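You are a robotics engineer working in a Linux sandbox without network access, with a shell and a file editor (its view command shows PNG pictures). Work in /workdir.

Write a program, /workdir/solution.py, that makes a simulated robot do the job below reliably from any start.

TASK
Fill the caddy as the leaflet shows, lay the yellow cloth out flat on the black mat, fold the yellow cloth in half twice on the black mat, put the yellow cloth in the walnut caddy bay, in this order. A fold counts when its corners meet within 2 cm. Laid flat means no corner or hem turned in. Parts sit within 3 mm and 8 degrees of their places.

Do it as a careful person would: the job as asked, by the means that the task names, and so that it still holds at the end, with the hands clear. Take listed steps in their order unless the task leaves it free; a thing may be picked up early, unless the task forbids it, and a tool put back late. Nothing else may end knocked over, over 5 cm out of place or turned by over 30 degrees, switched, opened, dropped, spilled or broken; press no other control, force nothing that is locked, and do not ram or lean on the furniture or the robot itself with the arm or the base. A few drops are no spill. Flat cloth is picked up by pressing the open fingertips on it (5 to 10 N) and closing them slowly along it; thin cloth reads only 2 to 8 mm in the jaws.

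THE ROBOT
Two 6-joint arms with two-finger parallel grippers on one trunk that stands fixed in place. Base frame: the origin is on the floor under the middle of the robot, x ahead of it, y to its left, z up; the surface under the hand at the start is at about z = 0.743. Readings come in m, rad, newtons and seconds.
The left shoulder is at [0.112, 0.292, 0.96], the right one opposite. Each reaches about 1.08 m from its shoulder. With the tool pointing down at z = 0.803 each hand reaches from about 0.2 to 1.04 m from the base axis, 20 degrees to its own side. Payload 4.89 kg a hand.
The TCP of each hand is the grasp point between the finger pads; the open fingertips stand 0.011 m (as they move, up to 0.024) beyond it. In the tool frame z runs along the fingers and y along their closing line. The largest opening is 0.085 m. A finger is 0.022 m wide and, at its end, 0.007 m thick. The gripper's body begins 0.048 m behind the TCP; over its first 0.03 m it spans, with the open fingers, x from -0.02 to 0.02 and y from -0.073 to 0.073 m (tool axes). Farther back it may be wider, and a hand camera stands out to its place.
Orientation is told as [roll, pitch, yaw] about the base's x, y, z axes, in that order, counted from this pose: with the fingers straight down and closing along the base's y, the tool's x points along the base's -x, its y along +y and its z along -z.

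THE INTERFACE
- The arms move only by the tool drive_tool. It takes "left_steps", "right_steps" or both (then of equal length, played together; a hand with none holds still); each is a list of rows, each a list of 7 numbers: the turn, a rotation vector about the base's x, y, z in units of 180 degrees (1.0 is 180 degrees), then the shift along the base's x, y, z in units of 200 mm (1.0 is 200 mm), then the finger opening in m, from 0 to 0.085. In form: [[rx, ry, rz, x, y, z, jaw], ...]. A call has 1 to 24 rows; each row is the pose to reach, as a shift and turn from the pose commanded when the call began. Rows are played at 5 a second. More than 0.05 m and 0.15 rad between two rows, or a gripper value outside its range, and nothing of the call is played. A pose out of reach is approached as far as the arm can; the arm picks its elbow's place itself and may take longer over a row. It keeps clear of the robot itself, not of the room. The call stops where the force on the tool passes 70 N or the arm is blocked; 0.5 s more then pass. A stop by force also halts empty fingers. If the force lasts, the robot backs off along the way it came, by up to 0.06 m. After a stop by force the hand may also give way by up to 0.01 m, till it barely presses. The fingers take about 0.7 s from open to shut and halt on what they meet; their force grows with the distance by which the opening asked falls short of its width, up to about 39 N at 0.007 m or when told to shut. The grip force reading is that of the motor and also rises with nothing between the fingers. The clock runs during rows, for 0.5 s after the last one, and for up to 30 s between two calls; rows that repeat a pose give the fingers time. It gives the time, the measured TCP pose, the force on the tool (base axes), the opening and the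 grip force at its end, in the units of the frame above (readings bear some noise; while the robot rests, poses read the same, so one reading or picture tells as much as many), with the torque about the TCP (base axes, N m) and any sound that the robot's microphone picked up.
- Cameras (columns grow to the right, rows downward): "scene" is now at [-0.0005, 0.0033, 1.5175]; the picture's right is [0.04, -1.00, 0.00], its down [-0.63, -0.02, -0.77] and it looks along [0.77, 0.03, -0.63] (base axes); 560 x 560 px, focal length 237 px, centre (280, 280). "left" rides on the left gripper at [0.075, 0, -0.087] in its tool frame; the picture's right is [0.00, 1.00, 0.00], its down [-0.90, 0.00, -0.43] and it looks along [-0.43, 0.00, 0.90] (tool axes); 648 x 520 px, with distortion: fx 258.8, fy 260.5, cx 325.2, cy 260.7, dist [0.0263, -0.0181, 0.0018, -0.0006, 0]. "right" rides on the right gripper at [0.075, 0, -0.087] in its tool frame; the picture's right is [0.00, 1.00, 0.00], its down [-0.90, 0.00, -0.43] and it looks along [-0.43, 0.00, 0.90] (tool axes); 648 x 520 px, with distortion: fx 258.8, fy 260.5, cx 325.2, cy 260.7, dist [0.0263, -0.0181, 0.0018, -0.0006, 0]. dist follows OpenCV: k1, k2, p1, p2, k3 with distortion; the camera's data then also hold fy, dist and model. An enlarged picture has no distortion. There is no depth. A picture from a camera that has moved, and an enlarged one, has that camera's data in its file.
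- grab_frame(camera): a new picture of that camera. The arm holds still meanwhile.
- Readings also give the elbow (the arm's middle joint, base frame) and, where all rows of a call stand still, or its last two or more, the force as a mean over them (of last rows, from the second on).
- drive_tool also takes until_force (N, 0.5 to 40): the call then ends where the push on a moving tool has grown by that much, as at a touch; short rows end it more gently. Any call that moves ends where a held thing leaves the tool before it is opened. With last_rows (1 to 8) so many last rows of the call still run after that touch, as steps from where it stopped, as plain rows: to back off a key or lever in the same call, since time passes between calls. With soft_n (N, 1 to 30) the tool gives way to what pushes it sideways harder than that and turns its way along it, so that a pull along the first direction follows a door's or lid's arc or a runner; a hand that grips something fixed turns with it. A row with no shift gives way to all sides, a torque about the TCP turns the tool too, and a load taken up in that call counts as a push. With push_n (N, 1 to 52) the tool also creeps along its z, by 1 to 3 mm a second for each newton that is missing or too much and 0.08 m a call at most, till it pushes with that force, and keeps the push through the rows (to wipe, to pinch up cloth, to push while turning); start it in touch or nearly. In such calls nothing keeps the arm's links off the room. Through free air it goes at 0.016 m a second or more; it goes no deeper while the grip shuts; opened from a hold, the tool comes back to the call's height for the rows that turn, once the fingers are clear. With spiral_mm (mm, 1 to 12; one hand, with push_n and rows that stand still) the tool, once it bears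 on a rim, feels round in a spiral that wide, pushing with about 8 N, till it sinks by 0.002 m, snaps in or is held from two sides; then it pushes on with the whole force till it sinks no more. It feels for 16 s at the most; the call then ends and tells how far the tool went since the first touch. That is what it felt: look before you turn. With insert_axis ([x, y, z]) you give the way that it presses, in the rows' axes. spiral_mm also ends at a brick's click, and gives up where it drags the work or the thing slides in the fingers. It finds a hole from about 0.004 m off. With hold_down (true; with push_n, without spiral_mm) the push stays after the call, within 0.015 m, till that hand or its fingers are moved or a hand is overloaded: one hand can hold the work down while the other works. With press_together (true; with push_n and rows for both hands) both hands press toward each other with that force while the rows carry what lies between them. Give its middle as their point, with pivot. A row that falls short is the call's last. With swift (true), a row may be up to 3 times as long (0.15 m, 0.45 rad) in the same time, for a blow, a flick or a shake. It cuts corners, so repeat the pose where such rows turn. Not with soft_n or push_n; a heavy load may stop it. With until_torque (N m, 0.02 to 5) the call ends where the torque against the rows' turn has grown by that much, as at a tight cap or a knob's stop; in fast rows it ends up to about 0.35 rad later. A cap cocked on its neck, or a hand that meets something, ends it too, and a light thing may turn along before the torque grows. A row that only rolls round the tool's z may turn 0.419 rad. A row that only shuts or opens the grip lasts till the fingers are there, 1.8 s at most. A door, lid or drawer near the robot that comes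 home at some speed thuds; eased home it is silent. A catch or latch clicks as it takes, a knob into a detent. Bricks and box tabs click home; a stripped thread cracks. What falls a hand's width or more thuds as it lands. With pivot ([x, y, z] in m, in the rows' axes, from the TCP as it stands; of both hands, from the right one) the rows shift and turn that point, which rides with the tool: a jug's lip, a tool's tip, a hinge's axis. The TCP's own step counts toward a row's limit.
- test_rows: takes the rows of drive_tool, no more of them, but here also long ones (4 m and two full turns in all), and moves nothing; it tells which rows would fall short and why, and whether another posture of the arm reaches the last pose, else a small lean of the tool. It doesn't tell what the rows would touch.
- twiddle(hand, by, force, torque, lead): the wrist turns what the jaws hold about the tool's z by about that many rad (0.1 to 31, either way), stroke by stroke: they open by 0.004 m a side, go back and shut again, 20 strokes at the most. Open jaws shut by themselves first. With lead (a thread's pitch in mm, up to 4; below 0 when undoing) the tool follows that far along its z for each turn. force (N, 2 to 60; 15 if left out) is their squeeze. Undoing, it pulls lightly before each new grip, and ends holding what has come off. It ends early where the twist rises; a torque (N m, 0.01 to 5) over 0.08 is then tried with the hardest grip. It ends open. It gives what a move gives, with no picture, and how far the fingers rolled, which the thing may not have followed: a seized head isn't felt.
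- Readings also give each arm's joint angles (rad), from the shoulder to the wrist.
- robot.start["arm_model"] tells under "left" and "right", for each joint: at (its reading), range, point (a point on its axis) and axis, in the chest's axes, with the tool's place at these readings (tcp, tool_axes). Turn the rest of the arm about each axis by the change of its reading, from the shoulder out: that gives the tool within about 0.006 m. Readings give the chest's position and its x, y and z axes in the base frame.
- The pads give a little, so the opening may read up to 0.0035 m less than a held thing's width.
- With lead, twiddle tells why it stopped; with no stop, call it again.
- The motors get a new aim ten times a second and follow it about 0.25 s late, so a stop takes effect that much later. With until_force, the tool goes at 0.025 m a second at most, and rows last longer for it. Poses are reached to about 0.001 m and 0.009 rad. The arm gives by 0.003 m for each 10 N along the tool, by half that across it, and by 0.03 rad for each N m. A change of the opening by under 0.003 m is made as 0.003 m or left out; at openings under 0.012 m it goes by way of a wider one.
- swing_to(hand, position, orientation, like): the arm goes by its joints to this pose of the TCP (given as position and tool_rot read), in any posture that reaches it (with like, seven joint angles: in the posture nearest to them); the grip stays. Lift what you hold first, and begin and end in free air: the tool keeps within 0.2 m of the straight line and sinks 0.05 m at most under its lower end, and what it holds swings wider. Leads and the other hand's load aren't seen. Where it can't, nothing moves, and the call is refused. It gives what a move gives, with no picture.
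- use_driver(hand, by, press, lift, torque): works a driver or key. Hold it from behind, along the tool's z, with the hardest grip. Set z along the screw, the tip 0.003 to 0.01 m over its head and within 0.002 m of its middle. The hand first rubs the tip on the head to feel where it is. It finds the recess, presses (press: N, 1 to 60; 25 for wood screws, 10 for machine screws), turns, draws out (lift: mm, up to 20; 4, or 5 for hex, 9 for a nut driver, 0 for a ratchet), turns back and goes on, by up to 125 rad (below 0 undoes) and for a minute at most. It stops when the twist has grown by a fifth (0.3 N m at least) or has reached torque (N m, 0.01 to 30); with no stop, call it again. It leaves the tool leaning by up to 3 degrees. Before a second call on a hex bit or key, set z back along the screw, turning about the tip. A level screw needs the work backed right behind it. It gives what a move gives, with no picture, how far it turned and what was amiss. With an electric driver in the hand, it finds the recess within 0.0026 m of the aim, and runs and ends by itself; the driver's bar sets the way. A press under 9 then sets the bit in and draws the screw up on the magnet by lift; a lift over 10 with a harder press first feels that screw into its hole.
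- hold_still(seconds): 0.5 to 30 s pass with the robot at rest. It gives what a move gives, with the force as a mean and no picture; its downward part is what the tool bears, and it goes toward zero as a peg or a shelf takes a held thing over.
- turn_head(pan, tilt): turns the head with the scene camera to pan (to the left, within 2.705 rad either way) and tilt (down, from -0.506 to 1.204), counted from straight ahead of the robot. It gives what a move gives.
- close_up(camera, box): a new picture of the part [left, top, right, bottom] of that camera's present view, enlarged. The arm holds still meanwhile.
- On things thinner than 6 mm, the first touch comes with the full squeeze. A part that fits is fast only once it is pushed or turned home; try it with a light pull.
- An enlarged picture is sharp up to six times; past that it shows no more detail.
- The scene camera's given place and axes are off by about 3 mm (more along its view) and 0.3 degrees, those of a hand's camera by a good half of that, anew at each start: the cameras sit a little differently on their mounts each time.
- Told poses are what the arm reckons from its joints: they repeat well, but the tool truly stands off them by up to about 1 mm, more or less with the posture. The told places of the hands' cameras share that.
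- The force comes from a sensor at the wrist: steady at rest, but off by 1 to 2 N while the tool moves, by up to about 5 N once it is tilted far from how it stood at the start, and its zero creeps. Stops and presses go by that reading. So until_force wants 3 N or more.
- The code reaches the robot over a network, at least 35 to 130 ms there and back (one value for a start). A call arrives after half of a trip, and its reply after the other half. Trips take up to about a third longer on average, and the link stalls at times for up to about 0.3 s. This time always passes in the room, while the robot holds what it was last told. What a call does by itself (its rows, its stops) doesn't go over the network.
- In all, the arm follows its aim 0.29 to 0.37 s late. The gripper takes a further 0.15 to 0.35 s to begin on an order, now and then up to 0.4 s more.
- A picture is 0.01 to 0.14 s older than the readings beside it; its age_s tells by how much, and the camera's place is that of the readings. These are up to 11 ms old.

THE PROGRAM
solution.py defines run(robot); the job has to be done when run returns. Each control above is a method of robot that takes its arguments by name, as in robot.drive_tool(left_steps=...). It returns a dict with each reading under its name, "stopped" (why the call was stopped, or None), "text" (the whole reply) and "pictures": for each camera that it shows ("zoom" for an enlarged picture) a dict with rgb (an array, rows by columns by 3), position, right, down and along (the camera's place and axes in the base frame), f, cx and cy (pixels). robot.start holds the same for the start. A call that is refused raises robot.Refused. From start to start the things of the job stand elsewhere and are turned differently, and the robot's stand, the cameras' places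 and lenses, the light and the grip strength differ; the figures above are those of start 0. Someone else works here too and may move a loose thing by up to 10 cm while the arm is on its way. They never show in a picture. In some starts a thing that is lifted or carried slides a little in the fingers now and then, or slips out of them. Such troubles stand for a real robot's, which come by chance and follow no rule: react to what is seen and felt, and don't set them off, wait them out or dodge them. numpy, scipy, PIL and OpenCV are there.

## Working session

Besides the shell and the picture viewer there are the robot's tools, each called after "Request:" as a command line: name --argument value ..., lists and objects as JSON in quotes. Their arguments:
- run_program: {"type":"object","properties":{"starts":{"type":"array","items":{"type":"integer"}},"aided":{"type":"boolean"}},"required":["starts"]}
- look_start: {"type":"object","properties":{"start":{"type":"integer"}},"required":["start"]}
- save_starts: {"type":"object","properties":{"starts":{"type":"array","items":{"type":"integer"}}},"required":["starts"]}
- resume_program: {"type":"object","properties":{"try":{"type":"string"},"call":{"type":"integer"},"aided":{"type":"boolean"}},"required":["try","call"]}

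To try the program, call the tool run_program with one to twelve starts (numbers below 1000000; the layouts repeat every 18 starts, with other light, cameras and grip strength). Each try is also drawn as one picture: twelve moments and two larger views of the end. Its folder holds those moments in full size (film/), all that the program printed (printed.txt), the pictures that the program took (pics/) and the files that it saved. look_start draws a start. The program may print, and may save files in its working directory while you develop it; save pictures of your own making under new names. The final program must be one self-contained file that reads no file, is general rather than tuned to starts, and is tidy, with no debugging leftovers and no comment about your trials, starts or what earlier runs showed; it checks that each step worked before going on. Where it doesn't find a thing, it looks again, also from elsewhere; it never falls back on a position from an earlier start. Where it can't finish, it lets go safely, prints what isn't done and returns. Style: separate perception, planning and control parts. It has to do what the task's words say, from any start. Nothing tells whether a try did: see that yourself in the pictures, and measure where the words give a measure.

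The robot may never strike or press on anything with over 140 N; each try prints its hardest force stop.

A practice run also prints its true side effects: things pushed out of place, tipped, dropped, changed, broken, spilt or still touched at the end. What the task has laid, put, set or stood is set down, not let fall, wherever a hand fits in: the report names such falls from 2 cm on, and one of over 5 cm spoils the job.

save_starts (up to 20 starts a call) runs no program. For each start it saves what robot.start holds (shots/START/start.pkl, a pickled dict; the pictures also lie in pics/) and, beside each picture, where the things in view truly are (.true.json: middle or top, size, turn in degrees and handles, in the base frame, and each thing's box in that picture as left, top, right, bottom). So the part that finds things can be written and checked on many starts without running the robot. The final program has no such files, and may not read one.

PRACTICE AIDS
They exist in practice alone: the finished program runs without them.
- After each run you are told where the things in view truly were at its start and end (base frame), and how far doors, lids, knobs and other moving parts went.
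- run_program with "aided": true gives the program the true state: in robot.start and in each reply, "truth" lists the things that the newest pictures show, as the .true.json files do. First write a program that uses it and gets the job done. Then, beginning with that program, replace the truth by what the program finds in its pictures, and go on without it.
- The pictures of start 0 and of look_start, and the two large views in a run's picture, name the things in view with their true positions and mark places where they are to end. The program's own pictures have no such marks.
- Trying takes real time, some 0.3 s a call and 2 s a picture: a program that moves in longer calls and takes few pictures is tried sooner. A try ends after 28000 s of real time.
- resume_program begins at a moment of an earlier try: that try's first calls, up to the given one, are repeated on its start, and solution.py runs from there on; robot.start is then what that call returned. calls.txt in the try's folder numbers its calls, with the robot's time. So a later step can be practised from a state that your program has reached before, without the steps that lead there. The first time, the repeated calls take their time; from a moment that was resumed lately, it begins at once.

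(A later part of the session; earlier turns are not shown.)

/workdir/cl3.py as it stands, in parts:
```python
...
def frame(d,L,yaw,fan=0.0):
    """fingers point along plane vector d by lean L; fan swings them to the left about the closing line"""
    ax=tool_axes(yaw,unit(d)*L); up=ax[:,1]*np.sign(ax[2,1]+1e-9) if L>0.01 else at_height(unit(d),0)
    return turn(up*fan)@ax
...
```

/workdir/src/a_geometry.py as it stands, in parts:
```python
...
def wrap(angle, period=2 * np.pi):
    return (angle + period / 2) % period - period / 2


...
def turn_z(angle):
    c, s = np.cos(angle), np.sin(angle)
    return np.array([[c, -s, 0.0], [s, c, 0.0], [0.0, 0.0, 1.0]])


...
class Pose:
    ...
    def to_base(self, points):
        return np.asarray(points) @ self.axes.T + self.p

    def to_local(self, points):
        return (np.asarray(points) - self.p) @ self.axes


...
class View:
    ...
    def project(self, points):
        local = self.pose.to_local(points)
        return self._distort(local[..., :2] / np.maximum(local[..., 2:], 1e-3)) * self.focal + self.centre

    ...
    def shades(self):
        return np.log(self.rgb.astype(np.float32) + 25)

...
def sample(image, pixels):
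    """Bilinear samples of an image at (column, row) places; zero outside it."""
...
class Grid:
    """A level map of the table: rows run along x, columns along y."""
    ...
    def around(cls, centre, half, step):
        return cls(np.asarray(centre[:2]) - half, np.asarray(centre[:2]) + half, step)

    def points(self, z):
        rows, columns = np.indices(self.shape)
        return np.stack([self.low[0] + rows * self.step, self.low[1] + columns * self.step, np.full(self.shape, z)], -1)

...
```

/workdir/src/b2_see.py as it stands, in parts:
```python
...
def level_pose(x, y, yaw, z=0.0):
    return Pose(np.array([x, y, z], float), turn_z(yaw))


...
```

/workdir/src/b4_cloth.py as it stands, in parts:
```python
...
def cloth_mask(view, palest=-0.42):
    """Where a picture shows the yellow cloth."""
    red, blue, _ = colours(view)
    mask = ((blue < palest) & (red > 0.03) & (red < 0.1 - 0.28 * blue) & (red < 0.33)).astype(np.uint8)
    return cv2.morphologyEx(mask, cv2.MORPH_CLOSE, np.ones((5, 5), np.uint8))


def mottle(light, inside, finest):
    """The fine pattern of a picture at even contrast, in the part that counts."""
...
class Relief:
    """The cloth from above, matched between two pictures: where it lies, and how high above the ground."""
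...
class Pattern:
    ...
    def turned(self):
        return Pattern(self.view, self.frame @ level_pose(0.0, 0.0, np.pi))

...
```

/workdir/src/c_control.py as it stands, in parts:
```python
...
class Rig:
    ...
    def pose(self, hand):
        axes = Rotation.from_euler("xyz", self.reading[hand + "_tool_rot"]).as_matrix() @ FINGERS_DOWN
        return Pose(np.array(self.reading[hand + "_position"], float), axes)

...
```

View /workdir/pics/m.png

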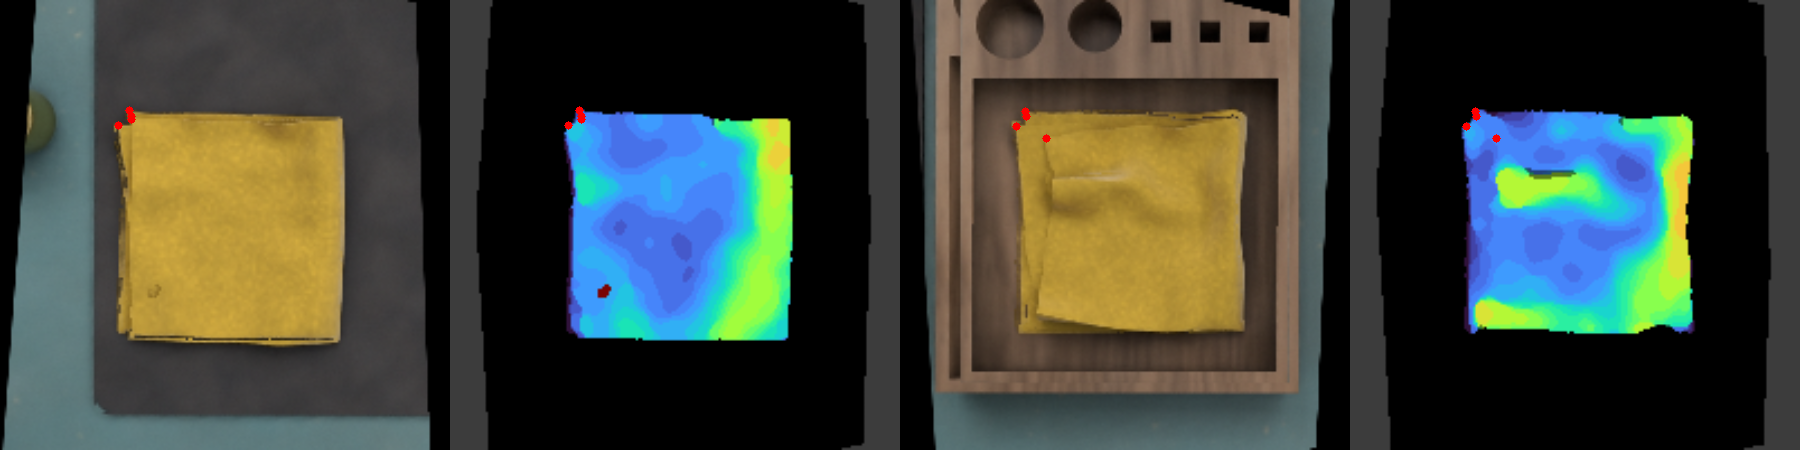

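```bash
cd /workdir; ls runs/065_start5/*frame* runs/065_start5/*flat*; cat > t_top.py <<'E'
from dev import *
import sys
run=sys.argv[1]
pat=pickle.load(open(glob.glob(run+'/d*_frame.pkl')[-1],'rb')).turned()
fv,c,h,b,cl=pickle.load(open(sorted(glob.glob(run+'/n*_flat.pkl'))[-1],'rb'))
def wm(views,frame,centre,half,hf,fine):
    P=frame.to_base(Grid.around(centre,half,0.001).points(0.0)); P[...,2]=hf(P[...,:2])
    out=[]
    for v in views:
        px=v.project(P); inside=cv2.erode(np.float32(sample(np.float32(cloth_mask(v,palest=-0.25)),px)>0.9),np.ones((3,3)))
        out.append(mottle(sample(v.shades[...,:2].mean(2),px),inside,fine))
    m=np.mean(out,0); return m/np.sqrt((m**2).sum()/max(1,(m!=0).sum()))
for f in sorted(glob.glob(run+'/n*_folded.pkl')):
    views,c,h,b,cl=pickle.load(open(f,'rb')); r=Relief(views,b,c,h)
    yaw = wrap(np.radians(cv2.minAreaRect(np.float32(r.outline))[2]), np.pi / 2); local = r.outline @ turn_z(yaw)[:2, :2]
    low, high = np.percentile(local, (3, 97), axis=0); pose, size = level_pose(*turn_z(yaw)[:2, :2] @ (low + high) / 2, yaw), high - low
    print(f,[(pose.to_local(c)[:2]*1000).round().tolist() for c in cl['own_corners']])
    H=ndimage.gaussian_filter((r.height+r.ground)[tuple(ndimage.distance_transform_edt(~r.mask,return_distances=False,return_indices=True))],2)
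    for fine in (0.7,1.0,1.4):
      for name,pv in (('scene',[pat.view]),('hand',fv)):
        F=wm(views,pose,size/2-0.045,0.08,lambda xy:r.at(H,xy),fine); res=[]
        sk=np.linspace(-0.28,0.28,19)
        PP=[wm(pv,pat.frame@level_pose(CLOTH_SIDE/2,CLOTH_SIDE/2,s),(-0.045,-0.045),0.04,lambda xy:MAT_Z+0.002,fine) for s in sk]
        for nx,ny in ((50,50),(24,70),(70,24),(30,30)):
            S=[]
            for P in PP:
                M=np.zeros_like(P); M[-ny:,-nx:]=1
                S.append(cv2.matchTemplate(F,P*M,cv2.TM_CCORR)/M.sum())
            S=np.array(S); k=np.unravel_index(S.argmax(),S.shape); Sm=S.max(0).copy(); Sm[max(0,k[1]-6):k[1]+7,max(0,k[2]-6):k[2]+7]=0
            res.append(f"{S.max():.2f}/{Sm.max():.2f} {(size/2*1000+np.array(k[1:])-40).round()} {sk[k[0]]:.2f}")
        print(fine,name,' | '.join(res))
E
python3 t_top.py runs/065_start5; grep -n "class Grid" -A32 src/a_geometry.py
```

```text
runs/065_start5/d018_frame.pkl
runs/065_start5/n017_flat.pkl
runs/065_start5/n018_folded.pkl [[72.0, 66.0], [78.0, 68.0], [74.0, 66.0], [68.0, 75.0]]
187:class Grid:
188-    """A level map of the table: rows run along x, columns along y."""
189-
190-    def __init__(self, low, high, step):
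191-        self.low, self.step = np.array(low[:2], float), step
192-        self.shape = tuple(int(n) for n in np.ceil((np.array(high[:2]) - self.low) / step))
193-
194-    @classmethod
195-    def around(cls, centre, half, step):
196-        return cls(np.asarray(centre[:2]) - half, np.asarray(centre[:2]) + half, step)
197-
198-    def points(self, z):
199-        rows, columns = np.indices(self.shape)
200-        return np.stack([self.low[0] + rows * self.step, self.low[1] + columns * self.step, np.full(self.shape, z)], -1)
201-
202-    def to_xy(self, pixels):
203-        return np.asarray(pixels, float)[..., ::-1] * self.step + self.low
204-
205-    def to_pixels(self, xy):
206-        return ((np.asarray(xy, float)[..., :2] - self.low) / self.step)[..., ::-1]
207-
208-    def rectify(self, view, image, z):
209-        return sample(image, view.project(self.points(z)))
210-
211-
212-class ArmModel:
213-    """Closed-form reach of one arm, with the lengths taken from the robot's own arm model."""
214-
215-    def __init__(self, model, chest):
216-        points = np.array(model["point"]) + chest
217-        tcp = np.array(model["tcp"]) + chest
218-        normal = unit(model["axis"][1])
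219-Traceback (most recent call last):
  File "/workdir/t_top.py", line 28, in <module>
    S.append(cv2.matchTemplate(F,P*M,cv2.TM_CCORR)/M.sum())
             ~~~~~~~~~~~~~~~~~^^^^^^^^^^^^^^^^^^^^
cv2.error: OpenCV(4.12.0) /io/opencv/modules/imgproc/src/templmatch.cpp:1168: error: (-215:Assertion failed) (depth == CV_8U || depth == CV_32F) && type == _templ.type() && _img.dims() <= 2 in function 'matchTemplate'
```

```bash
cd /workdir; sed -i 's/cv2.matchTemplate(F,P\*M,/cv2.matchTemplate(np.float32(F),np.float32(P*M),/' t_top.py; python3 t_top.py runs/065_start5
```

```text
runs/065_start5/n018_folded.pkl [[72.0, 66.0], [78.0, 68.0], [74.0, 66.0], [68.0, 75.0]]
0.7 scene 0.57/0.20 [75. 62.] 0.00 | 0.68/0.26 [76. 61.] 0.03 | 0.63/0.23 [74. 62.] 0.00 | 0.77/0.30 [75. 61.] 0.03
0.7 hand 0.73/0.19 [75. 62.] 0.03 | 0.72/0.28 [76. 61.] 0.03 | 0.75/0.25 [74. 62.] 0.03 | 0.89/0.32 [74. 62.] 0.00
1.0 scene 0.58/0.23 [75. 62.] 0.00 | 0.62/0.27 [76. 61.] 0.03 | 0.66/0.26 [74. 62.] 0.00 | 0.69/0.38 [75. 62.] 0.00
1.0 hand 0.67/0.23 [75. 62.] 0.03 | 0.66/0.29 [76. 60.] 0.06 | 0.70/0.27 [74. 62.] 0.03 | 0.77/0.40 [74. 62.] 0.00
1.4 scene 0.41/0.27 [75. 62.] 0.00 | 0.36/0.36 [77. 59.] 0.06 | 0.52/0.35 [74. 62.] 0.00 | 0.52/0.46 [79. 57.] 0.19
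1.4 hand 0.46/0.34 [76. 61.] 0.06 | 0.44/0.36 [76. 60.] 0.06 | 0.51/0.34 [74. 62.] 0.03 | 0.53/0.47 [78. 58.] 0.16
runs/065_start5/n019_folded.pkl [[57.0, 55.0], [75.0, 69.0], [72.0, 68.0], [65.0, 75.0]]
0.7 scene 0.22/0.16 [60. 52.] -0.16 | 0.31/0.24 [78. 45.] 0.03 | 0.42/0.24 [60. 52.] -0.12 | 0.38/0.27 [60. 51.] -0.12
0.7 hand 0.23/0.20 [58. 53.] -0.19 | 0.25/0.23 [77. 45.] 0.03 | 0.46/0.21 [61. 52.] -0.09 | 0.44/0.28 [59. 52.] -0.16
1.0 scene 0.22/0.19 [59. 52.] -0.16 | 0.29/0.29 [82. 68.] -0.06 | 0.44/0.26 [62. 52.] -0.09 | 0.33/0.32 [59. 52.] -0.19
1.0 hand 0.24/0.22 [43. 60.] -0.19 | 0.29/0.28 [45. 73.] -0.03 | 0.47/0.24 [61. 52.] -0.09 | 0.32/0.32 [39. 60.] -0.28
1.4 scene 0.30/0.24 [36. 78.] -0.22 | 0.35/0.34 [82. 70.] -0.09 | 0.40/0.39 [36. 76.] 0.00 | 0.47/0.43 [46. 74.] 0.00
1.4 hand 0.34/0.32 [36. 78.] -0.22 | 0.39/0.35 [45. 72.] -0.03 | 0.38/0.33 [61. 52.] -0.09 | 0.54/0.43 [40. 59.] -0.28
```

```bash
cd /workdir; cat src/b9_plan_parts.py; cat src/b1_kit.py
```

```text
# =============================================================================
# Planning: clearances, routes and grasps
# =============================================================================

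class Body:
    """Convex pieces that move as one."""

    def __init__(self, pieces):
        self.pieces = pieces
        self.corners = np.concatenate(pieces)
        self.faces = [np.unique(spatial.ConvexHull(piece).equations.round(6), axis=0) for piece in pieces]

    def gap(self, pose, points, limit=0.03):
        """How near the nearest of these points is to the body at this pose, up to a limit."""
        corners = pose.to_base(self.corners)
        near = np.all((points > corners.min(0) - limit) & (points < corners.max(0) + limit), axis=1)
        local = pose.to_local(points[near])
        for piece, faces in zip(self.pieces, self.faces):
            close = local[np.all((local > piece.min(0) - limit) & (local < piece.max(0) + limit), axis=1)]
            if len(close):
                limit = min(limit, float((close @ faces[:, :3].T + faces[:, 3]).max(1).min()))
                if limit <= 0:
                    break
        return limit

    def lowest(self, pose):
        return float(pose.to_base(self.corners)[:, 2].min())


@functools.lru_cache(maxsize=None)
def hand_body(jaw):
    return Body(hand_pieces(jaw))


def loaded_hand_body(jaw, kind, held):
    """The hand with a thing of this kind at the pose held in the tool frame."""
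    return Body(hand_pieces(jaw) + [held.to_base(np.concatenate(pieces_of(kind)))])


def furniture_points(bench):
    """Points on the caddy and the leaflet."""
    top = Grid.around((0, 0), max(CADDY_SIZE) / 2, 0.005).points(CADDY_Z).reshape(-1, 3)
    top = top[np.all(np.abs(top[:, :2]) <= np.array(CADDY_SIZE) / 2, axis=1)
              & np.any(np.abs(top[:, :2] - BAY_CENTRE) >= np.array(BAY_SIZE) / 2, axis=1)]
    rims = [rim(centre, size, CADDY_Z, 0.004, 0)[0] for centre, size in (((0, 0), CADDY_SIZE), (BAY_CENTRE, BAY_SIZE))]
    depth, width, height = np.array(LEAFLET_SIZE) + (0.02, 0.024, 0.005)
    sheet = [rim((0, 0), (0.03 + (depth - 0.03) * (1 - share), width), TABLE_Z + height * share, 0.009, 0)[0]
             for share in np.linspace(0, 1, 30)]
    return np.vstack([bench.caddy.to_base(np.vstack([top, *rims])), bench.leaflet.to_base(np.vstack(sheet))])


class World:
    """What is known of the table: the fixed things, the loose ones, the parts set in, and points on all else."""

    def __init__(self, bench):
        self.bench = bench
        self.loose, self.seated, self.empty_holes = [], [], list(HOLES)
        self.leftover = np.zeros((0, 3))

    def seat(self, part, hole):
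        self.loose = [thing for thing in self.loose if thing is not part]
        self.seated.append(part)
        self.empty_holes.remove(hole)

    def move_caddy(self, pose):
        for part in self.seated:
            part.pose = pose @ self.bench.caddy.inverse() @ part.pose
        self.bench.caddy = pose

    def obstacles(self, but=None):
        things = [thing.points() for thing in self.loose + self.seated if thing is not but]
        return np.vstack([furniture_points(self.bench), self.leftover, *things])


def room(arm, body, pose, obstacles, girth=0.07):
    """The clearance of a hand and its wrist, taken as so thick, at a pose; negative where the arm can't take it."""
    spare, *joints = arm.posture(pose)
    if spare <= 0.002:
        return -1.0
    high = obstacles[obstacles[:, 2] > min(joint[2] for joint in joints) - 0.1]
    wrist = min((np.linalg.norm(high - joint, axis=1).min(initial=1.0) for joint in joints)) - girth
    return min(body.gap(pose, obstacles), wrist, *(joint[2] - MAT_Z - girth for joint in joints))


def route(arm, body, start, goal, obstacles, bench, lift=0.0):
    """Poses that lead up, across and down to above the goal, as low as is clear; None where there are none."""
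    lobby = bench.mat.to_base([-0.06, 0.0, 0.0])
    detours = [[], [Pose(np.array([min(start.p[0], lobby[0]), start.p[1], 0.0]), start.axes)],
               [Pose(np.array([min(goal.p[0], lobby[0]), goal.p[1], 0.0]), goal.axes)]]
    detours.append(detours[1] + detours[2])
    for floor, detour in itertools.product(MAT_Z + np.array([0.025, 0.05, 0.075, 0.11, 0.16]), detours):
        stops = [pose.raised(max(floor - body.lowest(pose), extra)) for pose, extra in ((start, lift), (goal, 0.0))]
        stops[1:1] = [pose.raised(floor - body.lowest(pose)) for pose in detour]
        steps = (pose for a, b in zip(stops, stops[1:])
                 for pose in [a] + arm.between(a, b, 1 + int(dist(a.p, b.p) / 0.02 + dist(arm.angles(a), arm.angles(b)) / 0.2)))
        if all(room(arm, body, pose, obstacles) > 0.012 and body.lowest(pose) > MAT_Z + 0.012 for pose in steps):
            return stops
    return None


@dataclass
class Grasp:
    """A way to hold a part: the tool's pose in the part's frame, the width held, and the part's turn as the jaws shut."""
    tool: Pose
    width: float
    skew: float = 0.0

    def on(self, pose):
        return pose @ level_pose(0, 0, self.skew) @ self.tool


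def grasps_of(thing, ground):
    """All grasps of a part with the jaws closing level, and the fingertips above the ground."""
    kind = thing.kind
    size = np.resize(kind.size_at(kind.hold), 2)
    angles = np.radians(np.arange(0, 360, 15 if kind.is_round else 90))
    skews = (0.0,) if kind.is_round or not thing.upright else (0.0, -0.22, 0.22, -0.44, 0.44)
    for angle, skew, pitch in itertools.product(angles, skews, np.radians(np.arange(-70, 71, 7))):
        axes = turn_z(angle) @ turn([0, pitch, 0]) @ FINGERS_DOWN
        width = float(size[int(abs(axes[1, 1]) > 0.7)])
        grasp = Grasp(Pose(kind.hold * UP - axes[:, 2] * (fingertip_reach(width) - kind.bite), axes), width, skew)
        tool = grasp.on(thing.pose)
        if abs(tool.axes[2, 1]) < 0.15 and tool.axes[2, 2] < -0.33:
            tips = tool.to_base([[side * 0.011, 0, fingertip_reach(width)] for side in (-1, 1)])
            rise = max(0.0, ground + 0.002 - tips[:, 2].min())
            yield replace(grasp, tool=grasp.tool.shifted(thing.pose.axes.T @ UP * rise))


def strain(arm, pose):
    """How awkward a pose is for the arm: by its lean and the turn of the wrist."""
    yaw, *lean = arm.angles(pose)
    twist = abs(yaw - arm.azimuth(pose.p))
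    return np.hypot(*lean) + 0.04 * twist + 2 * max(0.0, twist - 2.3)


@dataclass
class Transfer:
    """A plan to take a part with a hand and set it down at a goal, which may be in a hole."""
    hand: str
    part: Thing
    grasp: Grasp
    goal: Pose
    jaw: float
    cost: float
    hole: Hole = None

    @property
    def release_jaw(self):
        return round(self.grasp.width + 0.008, 3)


def plan_transfer(hand, arm, part, goals, world, budget, skew=True):
    """The least awkward way to bring a part to one of these poses, if there is one that costs less than the budget."""
    obstacles = world.obstacles(but=part)
    own = part.points()
    grasps = [(strain(arm, grasp.on(part.pose)) + 1.5 * abs(grasp.skew) + 4 * grasp.width, grasp)
              for grasp in grasps_of(part, own[:, 2].min()) if skew or not grasp.skew]
    best = None
    for cost, grasp in sorted(grasps, key=lambda option: option[0]):
        pick = grasp.on(part.pose)
        cost += np.linalg.norm(yaw_and_lean(goals[0].axes @ grasp.tool.axes)[1])
        if cost >= budget or not arm.reaches(pick, pick.raised(0.11)):
            continue
        jaw, penalty = approach_opening(arm, grasp, pick, own, obstacles)
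        turns = [abs(arm.angles(goal @ grasp.tool)[0] - arm.angles(pick)[0]) for goal in goals] if cost + penalty < budget else []
        for index in np.argsort(turns):
            plan = Transfer(hand, part, grasp, goals[index], jaw, cost + penalty + 0.04 * turns[index])
            place, leaving = plan.goal @ grasp.tool, hand_body(plan.release_jaw)
            plan.cost += strain(arm, place) - np.linalg.norm(yaw_and_lean(place.axes)[1])
            if plan.cost >= budget or not arm.reaches(place.raised(0.07)) or leaving.lowest(place) < MAT_Z + 0.001:
                continue
            at_place = room(arm, leaving, place, obstacles)
            plan.cost += 40 * max(0.0, 0.006 - at_place)
            if at_place > 0.002 and plan.cost < budget and route(
                    arm, loaded_hand_body(grasp.width, part.kind, grasp.tool.inverse()), pick, place, obstacles, world.bench):
                best, budget = plan, plan.cost - 0.02
    return best


def approach_opening(arm, grasp, pick, own, obstacles):
    """The opening with which the hand comes down on a part, and what its nearness to other things costs."""
    span = np.ptp(pick.to_local(own)[:, 1]) if grasp.skew else grasp.width
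    choices = [(MAX_JAW, np.inf)]
    for play, penalty in ((0.008, 0.0), (0.0045, 0.15)):
        jaw = round(min(span + 2 * play, MAX_JAW), 3)
        body = hand_body(jaw)
        clearance = room(arm, body, pick, obstacles)
        if clearance > 0.002 and body.gap(pick, own) > 0.002 and body.lowest(pick) > own[:, 2].min() + 0.001:
            choices.append((jaw, penalty + 80 * max(0.0, 0.012 - clearance)))
    return min(choices, key=lambda choice: choice[1])


def seats(hole, caddy):
    """The poses in which a part sits in its hole."""
    count = 24 if hole.kind.is_round else 4 if hole.size[0] == hole.size[1] else 2
    return [caddy @ level_pose(*hole.centre, 2 * np.pi * n / count, CADDY_Z - HOLE_DEPTH) for n in range(count)]


def staging_spot(world, part):
    """A free place on the mat that both hands reach."""
    others = world.obstacles(but=part)[:, :2]
    spots = [world.bench.mat.to_base([x, y, MAT_Z])
             for x, y in ((-0.03, -0.03), (-0.11, -0.05), (0.03, -0.07), (-0.03, 0.06), (-0.11, 0.06))]
    return max(spots, key=lambda spot: min(0.11, np.linalg.norm(others - spot[:2], axis=1).min()))


def plan_next_move(arms, part, hole, world):
    """Straight into its hole if the right hand can do that; else onto the mat, upright if that can be done in one go."""
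    spot = staging_spot(world, part)
    places = [level_pose(*spot[:2], yaw, MAT_Z) for yaw in np.radians(np.arange(0, 360, 30))]
    resting = part.pose.shifted(-at_height(part.middle, part.points()[:, 2].min()))
    stages = [(places, None, 4.0), ([place @ resting for place in places], None, 4.0)]
    if part.upright:
        stages.insert(0, (seats(hole, world.bench.caddy), hole, 3.0 if dist(part.pose.p, spot) < 0.05 else 0.5))
    for goals, into, budget in stages:
        best = None
        for hand in [RIGHT] if into else sorted(HANDS, key=lambda hand: dist(arms[hand].base, part.middle)):
            best = plan_transfer(hand, arms[hand], part, goals, world, best.cost if best else budget, not into) or best
        if best:
            return replace(best, hole=into)
    return None


# =============================================================================
# What the things of the job look like, and where the leaflet puts the parts
# =============================================================================

TABLE_Z = 0.740
MAT_Z = 0.743
MAT_SIDE = 0.37
CADDY_Z = 0.774
CADDY_SIZE = (0.324, 0.220)
HOLE_DEPTH = 0.016
BAY_Z = 0.746
BAY_CENTRE = (-0.056, 0.0)
BAY_SIZE = (0.196, 0.204)
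LEAFLET_SIZE = (0.193, 0.42, 0.265)
PEN_SOCKET = (0.066, 0.0, 0.008)
CLOTH_SIDE = 0.295

# Colours are mixtures of (share, mean, spread) in redness, blueness and log brightness against the table nearby.
MAT_DARKER = 0.5
GROUND = {
    "table": [(0.75, (0.0, 0.0, 0.0), (0.025, 0.02, 0.12)), (0.25, (0.05, -0.02, -0.25), (0.08, 0.04, 0.4))],
    "mat": [(0.8, (0.0, 0.0, -0.5), (0.016, 0.016, 0.11)), (0.2, (0.0, 0.0, -0.9), (0.03, 0.03, 0.45))],
}
PAINTS = {
    "amber": [(0.7, (0.45, -0.82, -0.44), (0.06, 0.2, 0.35)), (0.3, (0.22, -0.36, -0.4), (0.1, 0.13, 0.4))],
    "beech": [(1.0, (0.19, -0.32, 0.17), (0.04, 0.05, 0.25))],
    "black": [(0.8, (-0.03, 0.0, -0.8), (0.04, 0.04, 0.4)), (0.2, (-0.02, 0.01, 0.3), (0.04, 0.04, 0.45))],
    "blue": [(1.0, (-0.31, 0.44, -0.33), (0.11, 0.14, 0.35))],
    "cork": [(1.0, (0.25, -0.43, -0.07), (0.04, 0.06, 0.32))],
    "felt": [(1.0, (-0.05, -0.06, -0.4), (0.06, 0.05, 0.25))],
    "green": [(1.0, (-0.47, -0.28, 0.08), (0.11, 0.07, 0.28))],
    "lid": [(0.4, (-0.08, -0.24, 0.05), (0.09, 0.11, 0.25)), (0.4, (-0.37, -0.22, -0.25), (0.08, 0.05, 0.22)),
            (0.2, (-0.05, -0.01, 0.62), (0.05, 0.06, 0.3))],
    "mint": [(1.0, (-0.13, -0.12, 0.12), (0.04, 0.04, 0.3))],
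    "olive": [(0.7, (-0.1, -0.45, -0.45), (0.06, 0.07, 0.27)), (0.3, (-0.16, -0.24, -0.43), (0.06, 0.08, 0.25))],
    "pine": [(1.0, (0.09, -0.26, 0.43), (0.04, 0.04, 0.25))],
    "umber": [(0.6, (0.15, -0.18, -1.1), (0.06, 0.05, 0.35)), (0.4, (0.03, -0.07, -0.5), (0.07, 0.04, 0.4))],
    "white": [(0.55, (-0.03, -0.06, 0.3), (0.04, 0.04, 0.3)), (0.45, (0.04, -0.15, 0.25), (0.04, 0.04, 0.3))],
    "cloth": [(0.7, (0.19, -0.95, 0.4), (0.04, 0.07, 0.25)), (0.3, (0.18, -0.78, 0.0), (0.06, 0.17, 0.55))],
    "walnut": [(1.0, (0.2, -0.22, -0.25), (0.035, 0.04, 0.3))],
}


@dataclass(frozen=True)
class Kind:
    """A kind of thing that stands on the origin of its frame.

    profile: from the foot up, (height, size of the section there, paint of the band below), in mm; a round section
    has one size and a square one two. hold: the height at which it is gripped, and bite: how far the fingertips
    reach beyond that point.
    """
    name: str
    profile: tuple
    top: str
    hold: float = 0.0
    bite: float = 0.0

    @property
    def height(self):
        return self.profile[-1][0] / 1000

    @property
    def is_round(self):
        return len(self.profile[0][1]) == 1

    def size_at(self, height):
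        heights, sizes = [row[0] for row in self.profile], np.array([row[1] for row in self.profile])
        return np.array([np.interp(height * 1000, heights, column) for column in sizes.T]) / 1000


OIL = Kind("oil bottle", ((0, (34,), "amber"), (23.5, (34,), "amber"), (56, (34,), "white"), (62, (34,), "amber"),
                          (73, (18.5,), "amber"), (88, (18.5,), "black")), "black", 0.045, 0.015)
SOAP = Kind("soap bottle", ((0, (28,), "white"), (23, (28,), "white"), (48, (28,), "mint"), (54, (28,), "white"),
                            (66, (18,), "white"), (80, (18.4,), "green")), "green", 0.038, 0.015)
PEN = Kind("pen", ((0, (13,), "white"), (58, (13,), "white"), (58.1, (14,), "blue"), (88, (14,), "blue")), "blue", 0.070, 0.014)
CORK = Kind("cork block", ((0, (22, 50), "cork"), (46, (22, 50), "cork")), "cork", 0.033, 0.013)
TIN = Kind("wax tin", ((0, (44.5,), "olive"), (26, (44.5,), "olive"), (26.1, (45.6,), "olive"), (36, (45.6,), "olive")),
           "lid", 0.029, 0.010)
APPLICATOR = Kind("applicator", ((0, (35,), "felt"), (14, (35,), "felt"), (21, (35,), "beech"), (28, (20,), "beech"),
                                 (41, (25.4,), "beech"), (50, (21,), "beech")), "beech", 0.040, 0.012)
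STICK = Kind("filler stick", ((0, (13, 13), "umber"), (52, (13, 13), "umber")), "umber", 0.038, 0.014)
HOLDER = Kind("pen holder", ((0, (170, 44), "pine"), (24, (170, 44), "pine")), "pine")


@dataclass(frozen=True)
class Hole:
    """A hole in the caddy's own frame (x toward its back), and the kind of part that belongs in it."""
    kind: Kind
    centre: tuple
    size: tuple


HOLES = (  # in the order of the leaflet's steps
    Hole(OIL, (0.1281, 0.0764), (0.035,)),
    Hole(SOAP, (0.1300, 0.0202), (0.029,)),
    Hole(CORK, (0.1340, -0.0763), (0.023, 0.051)),
    Hole(PEN, (0.1340, -0.0280), (0.014,)),
    Hole(APPLICATOR, (0.0779, 0.0202), (0.036,)),
    Hole(TIN, (0.0779, 0.0775), (0.0455,)),
    Hole(STICK, (0.0739, -0.0241), (0.014, 0.014)),
    Hole(STICK, (0.0739, -0.0571), (0.014, 0.014)),
    Hole(STICK, (0.0739, -0.0901), (0.014, 0.014)),
)
```

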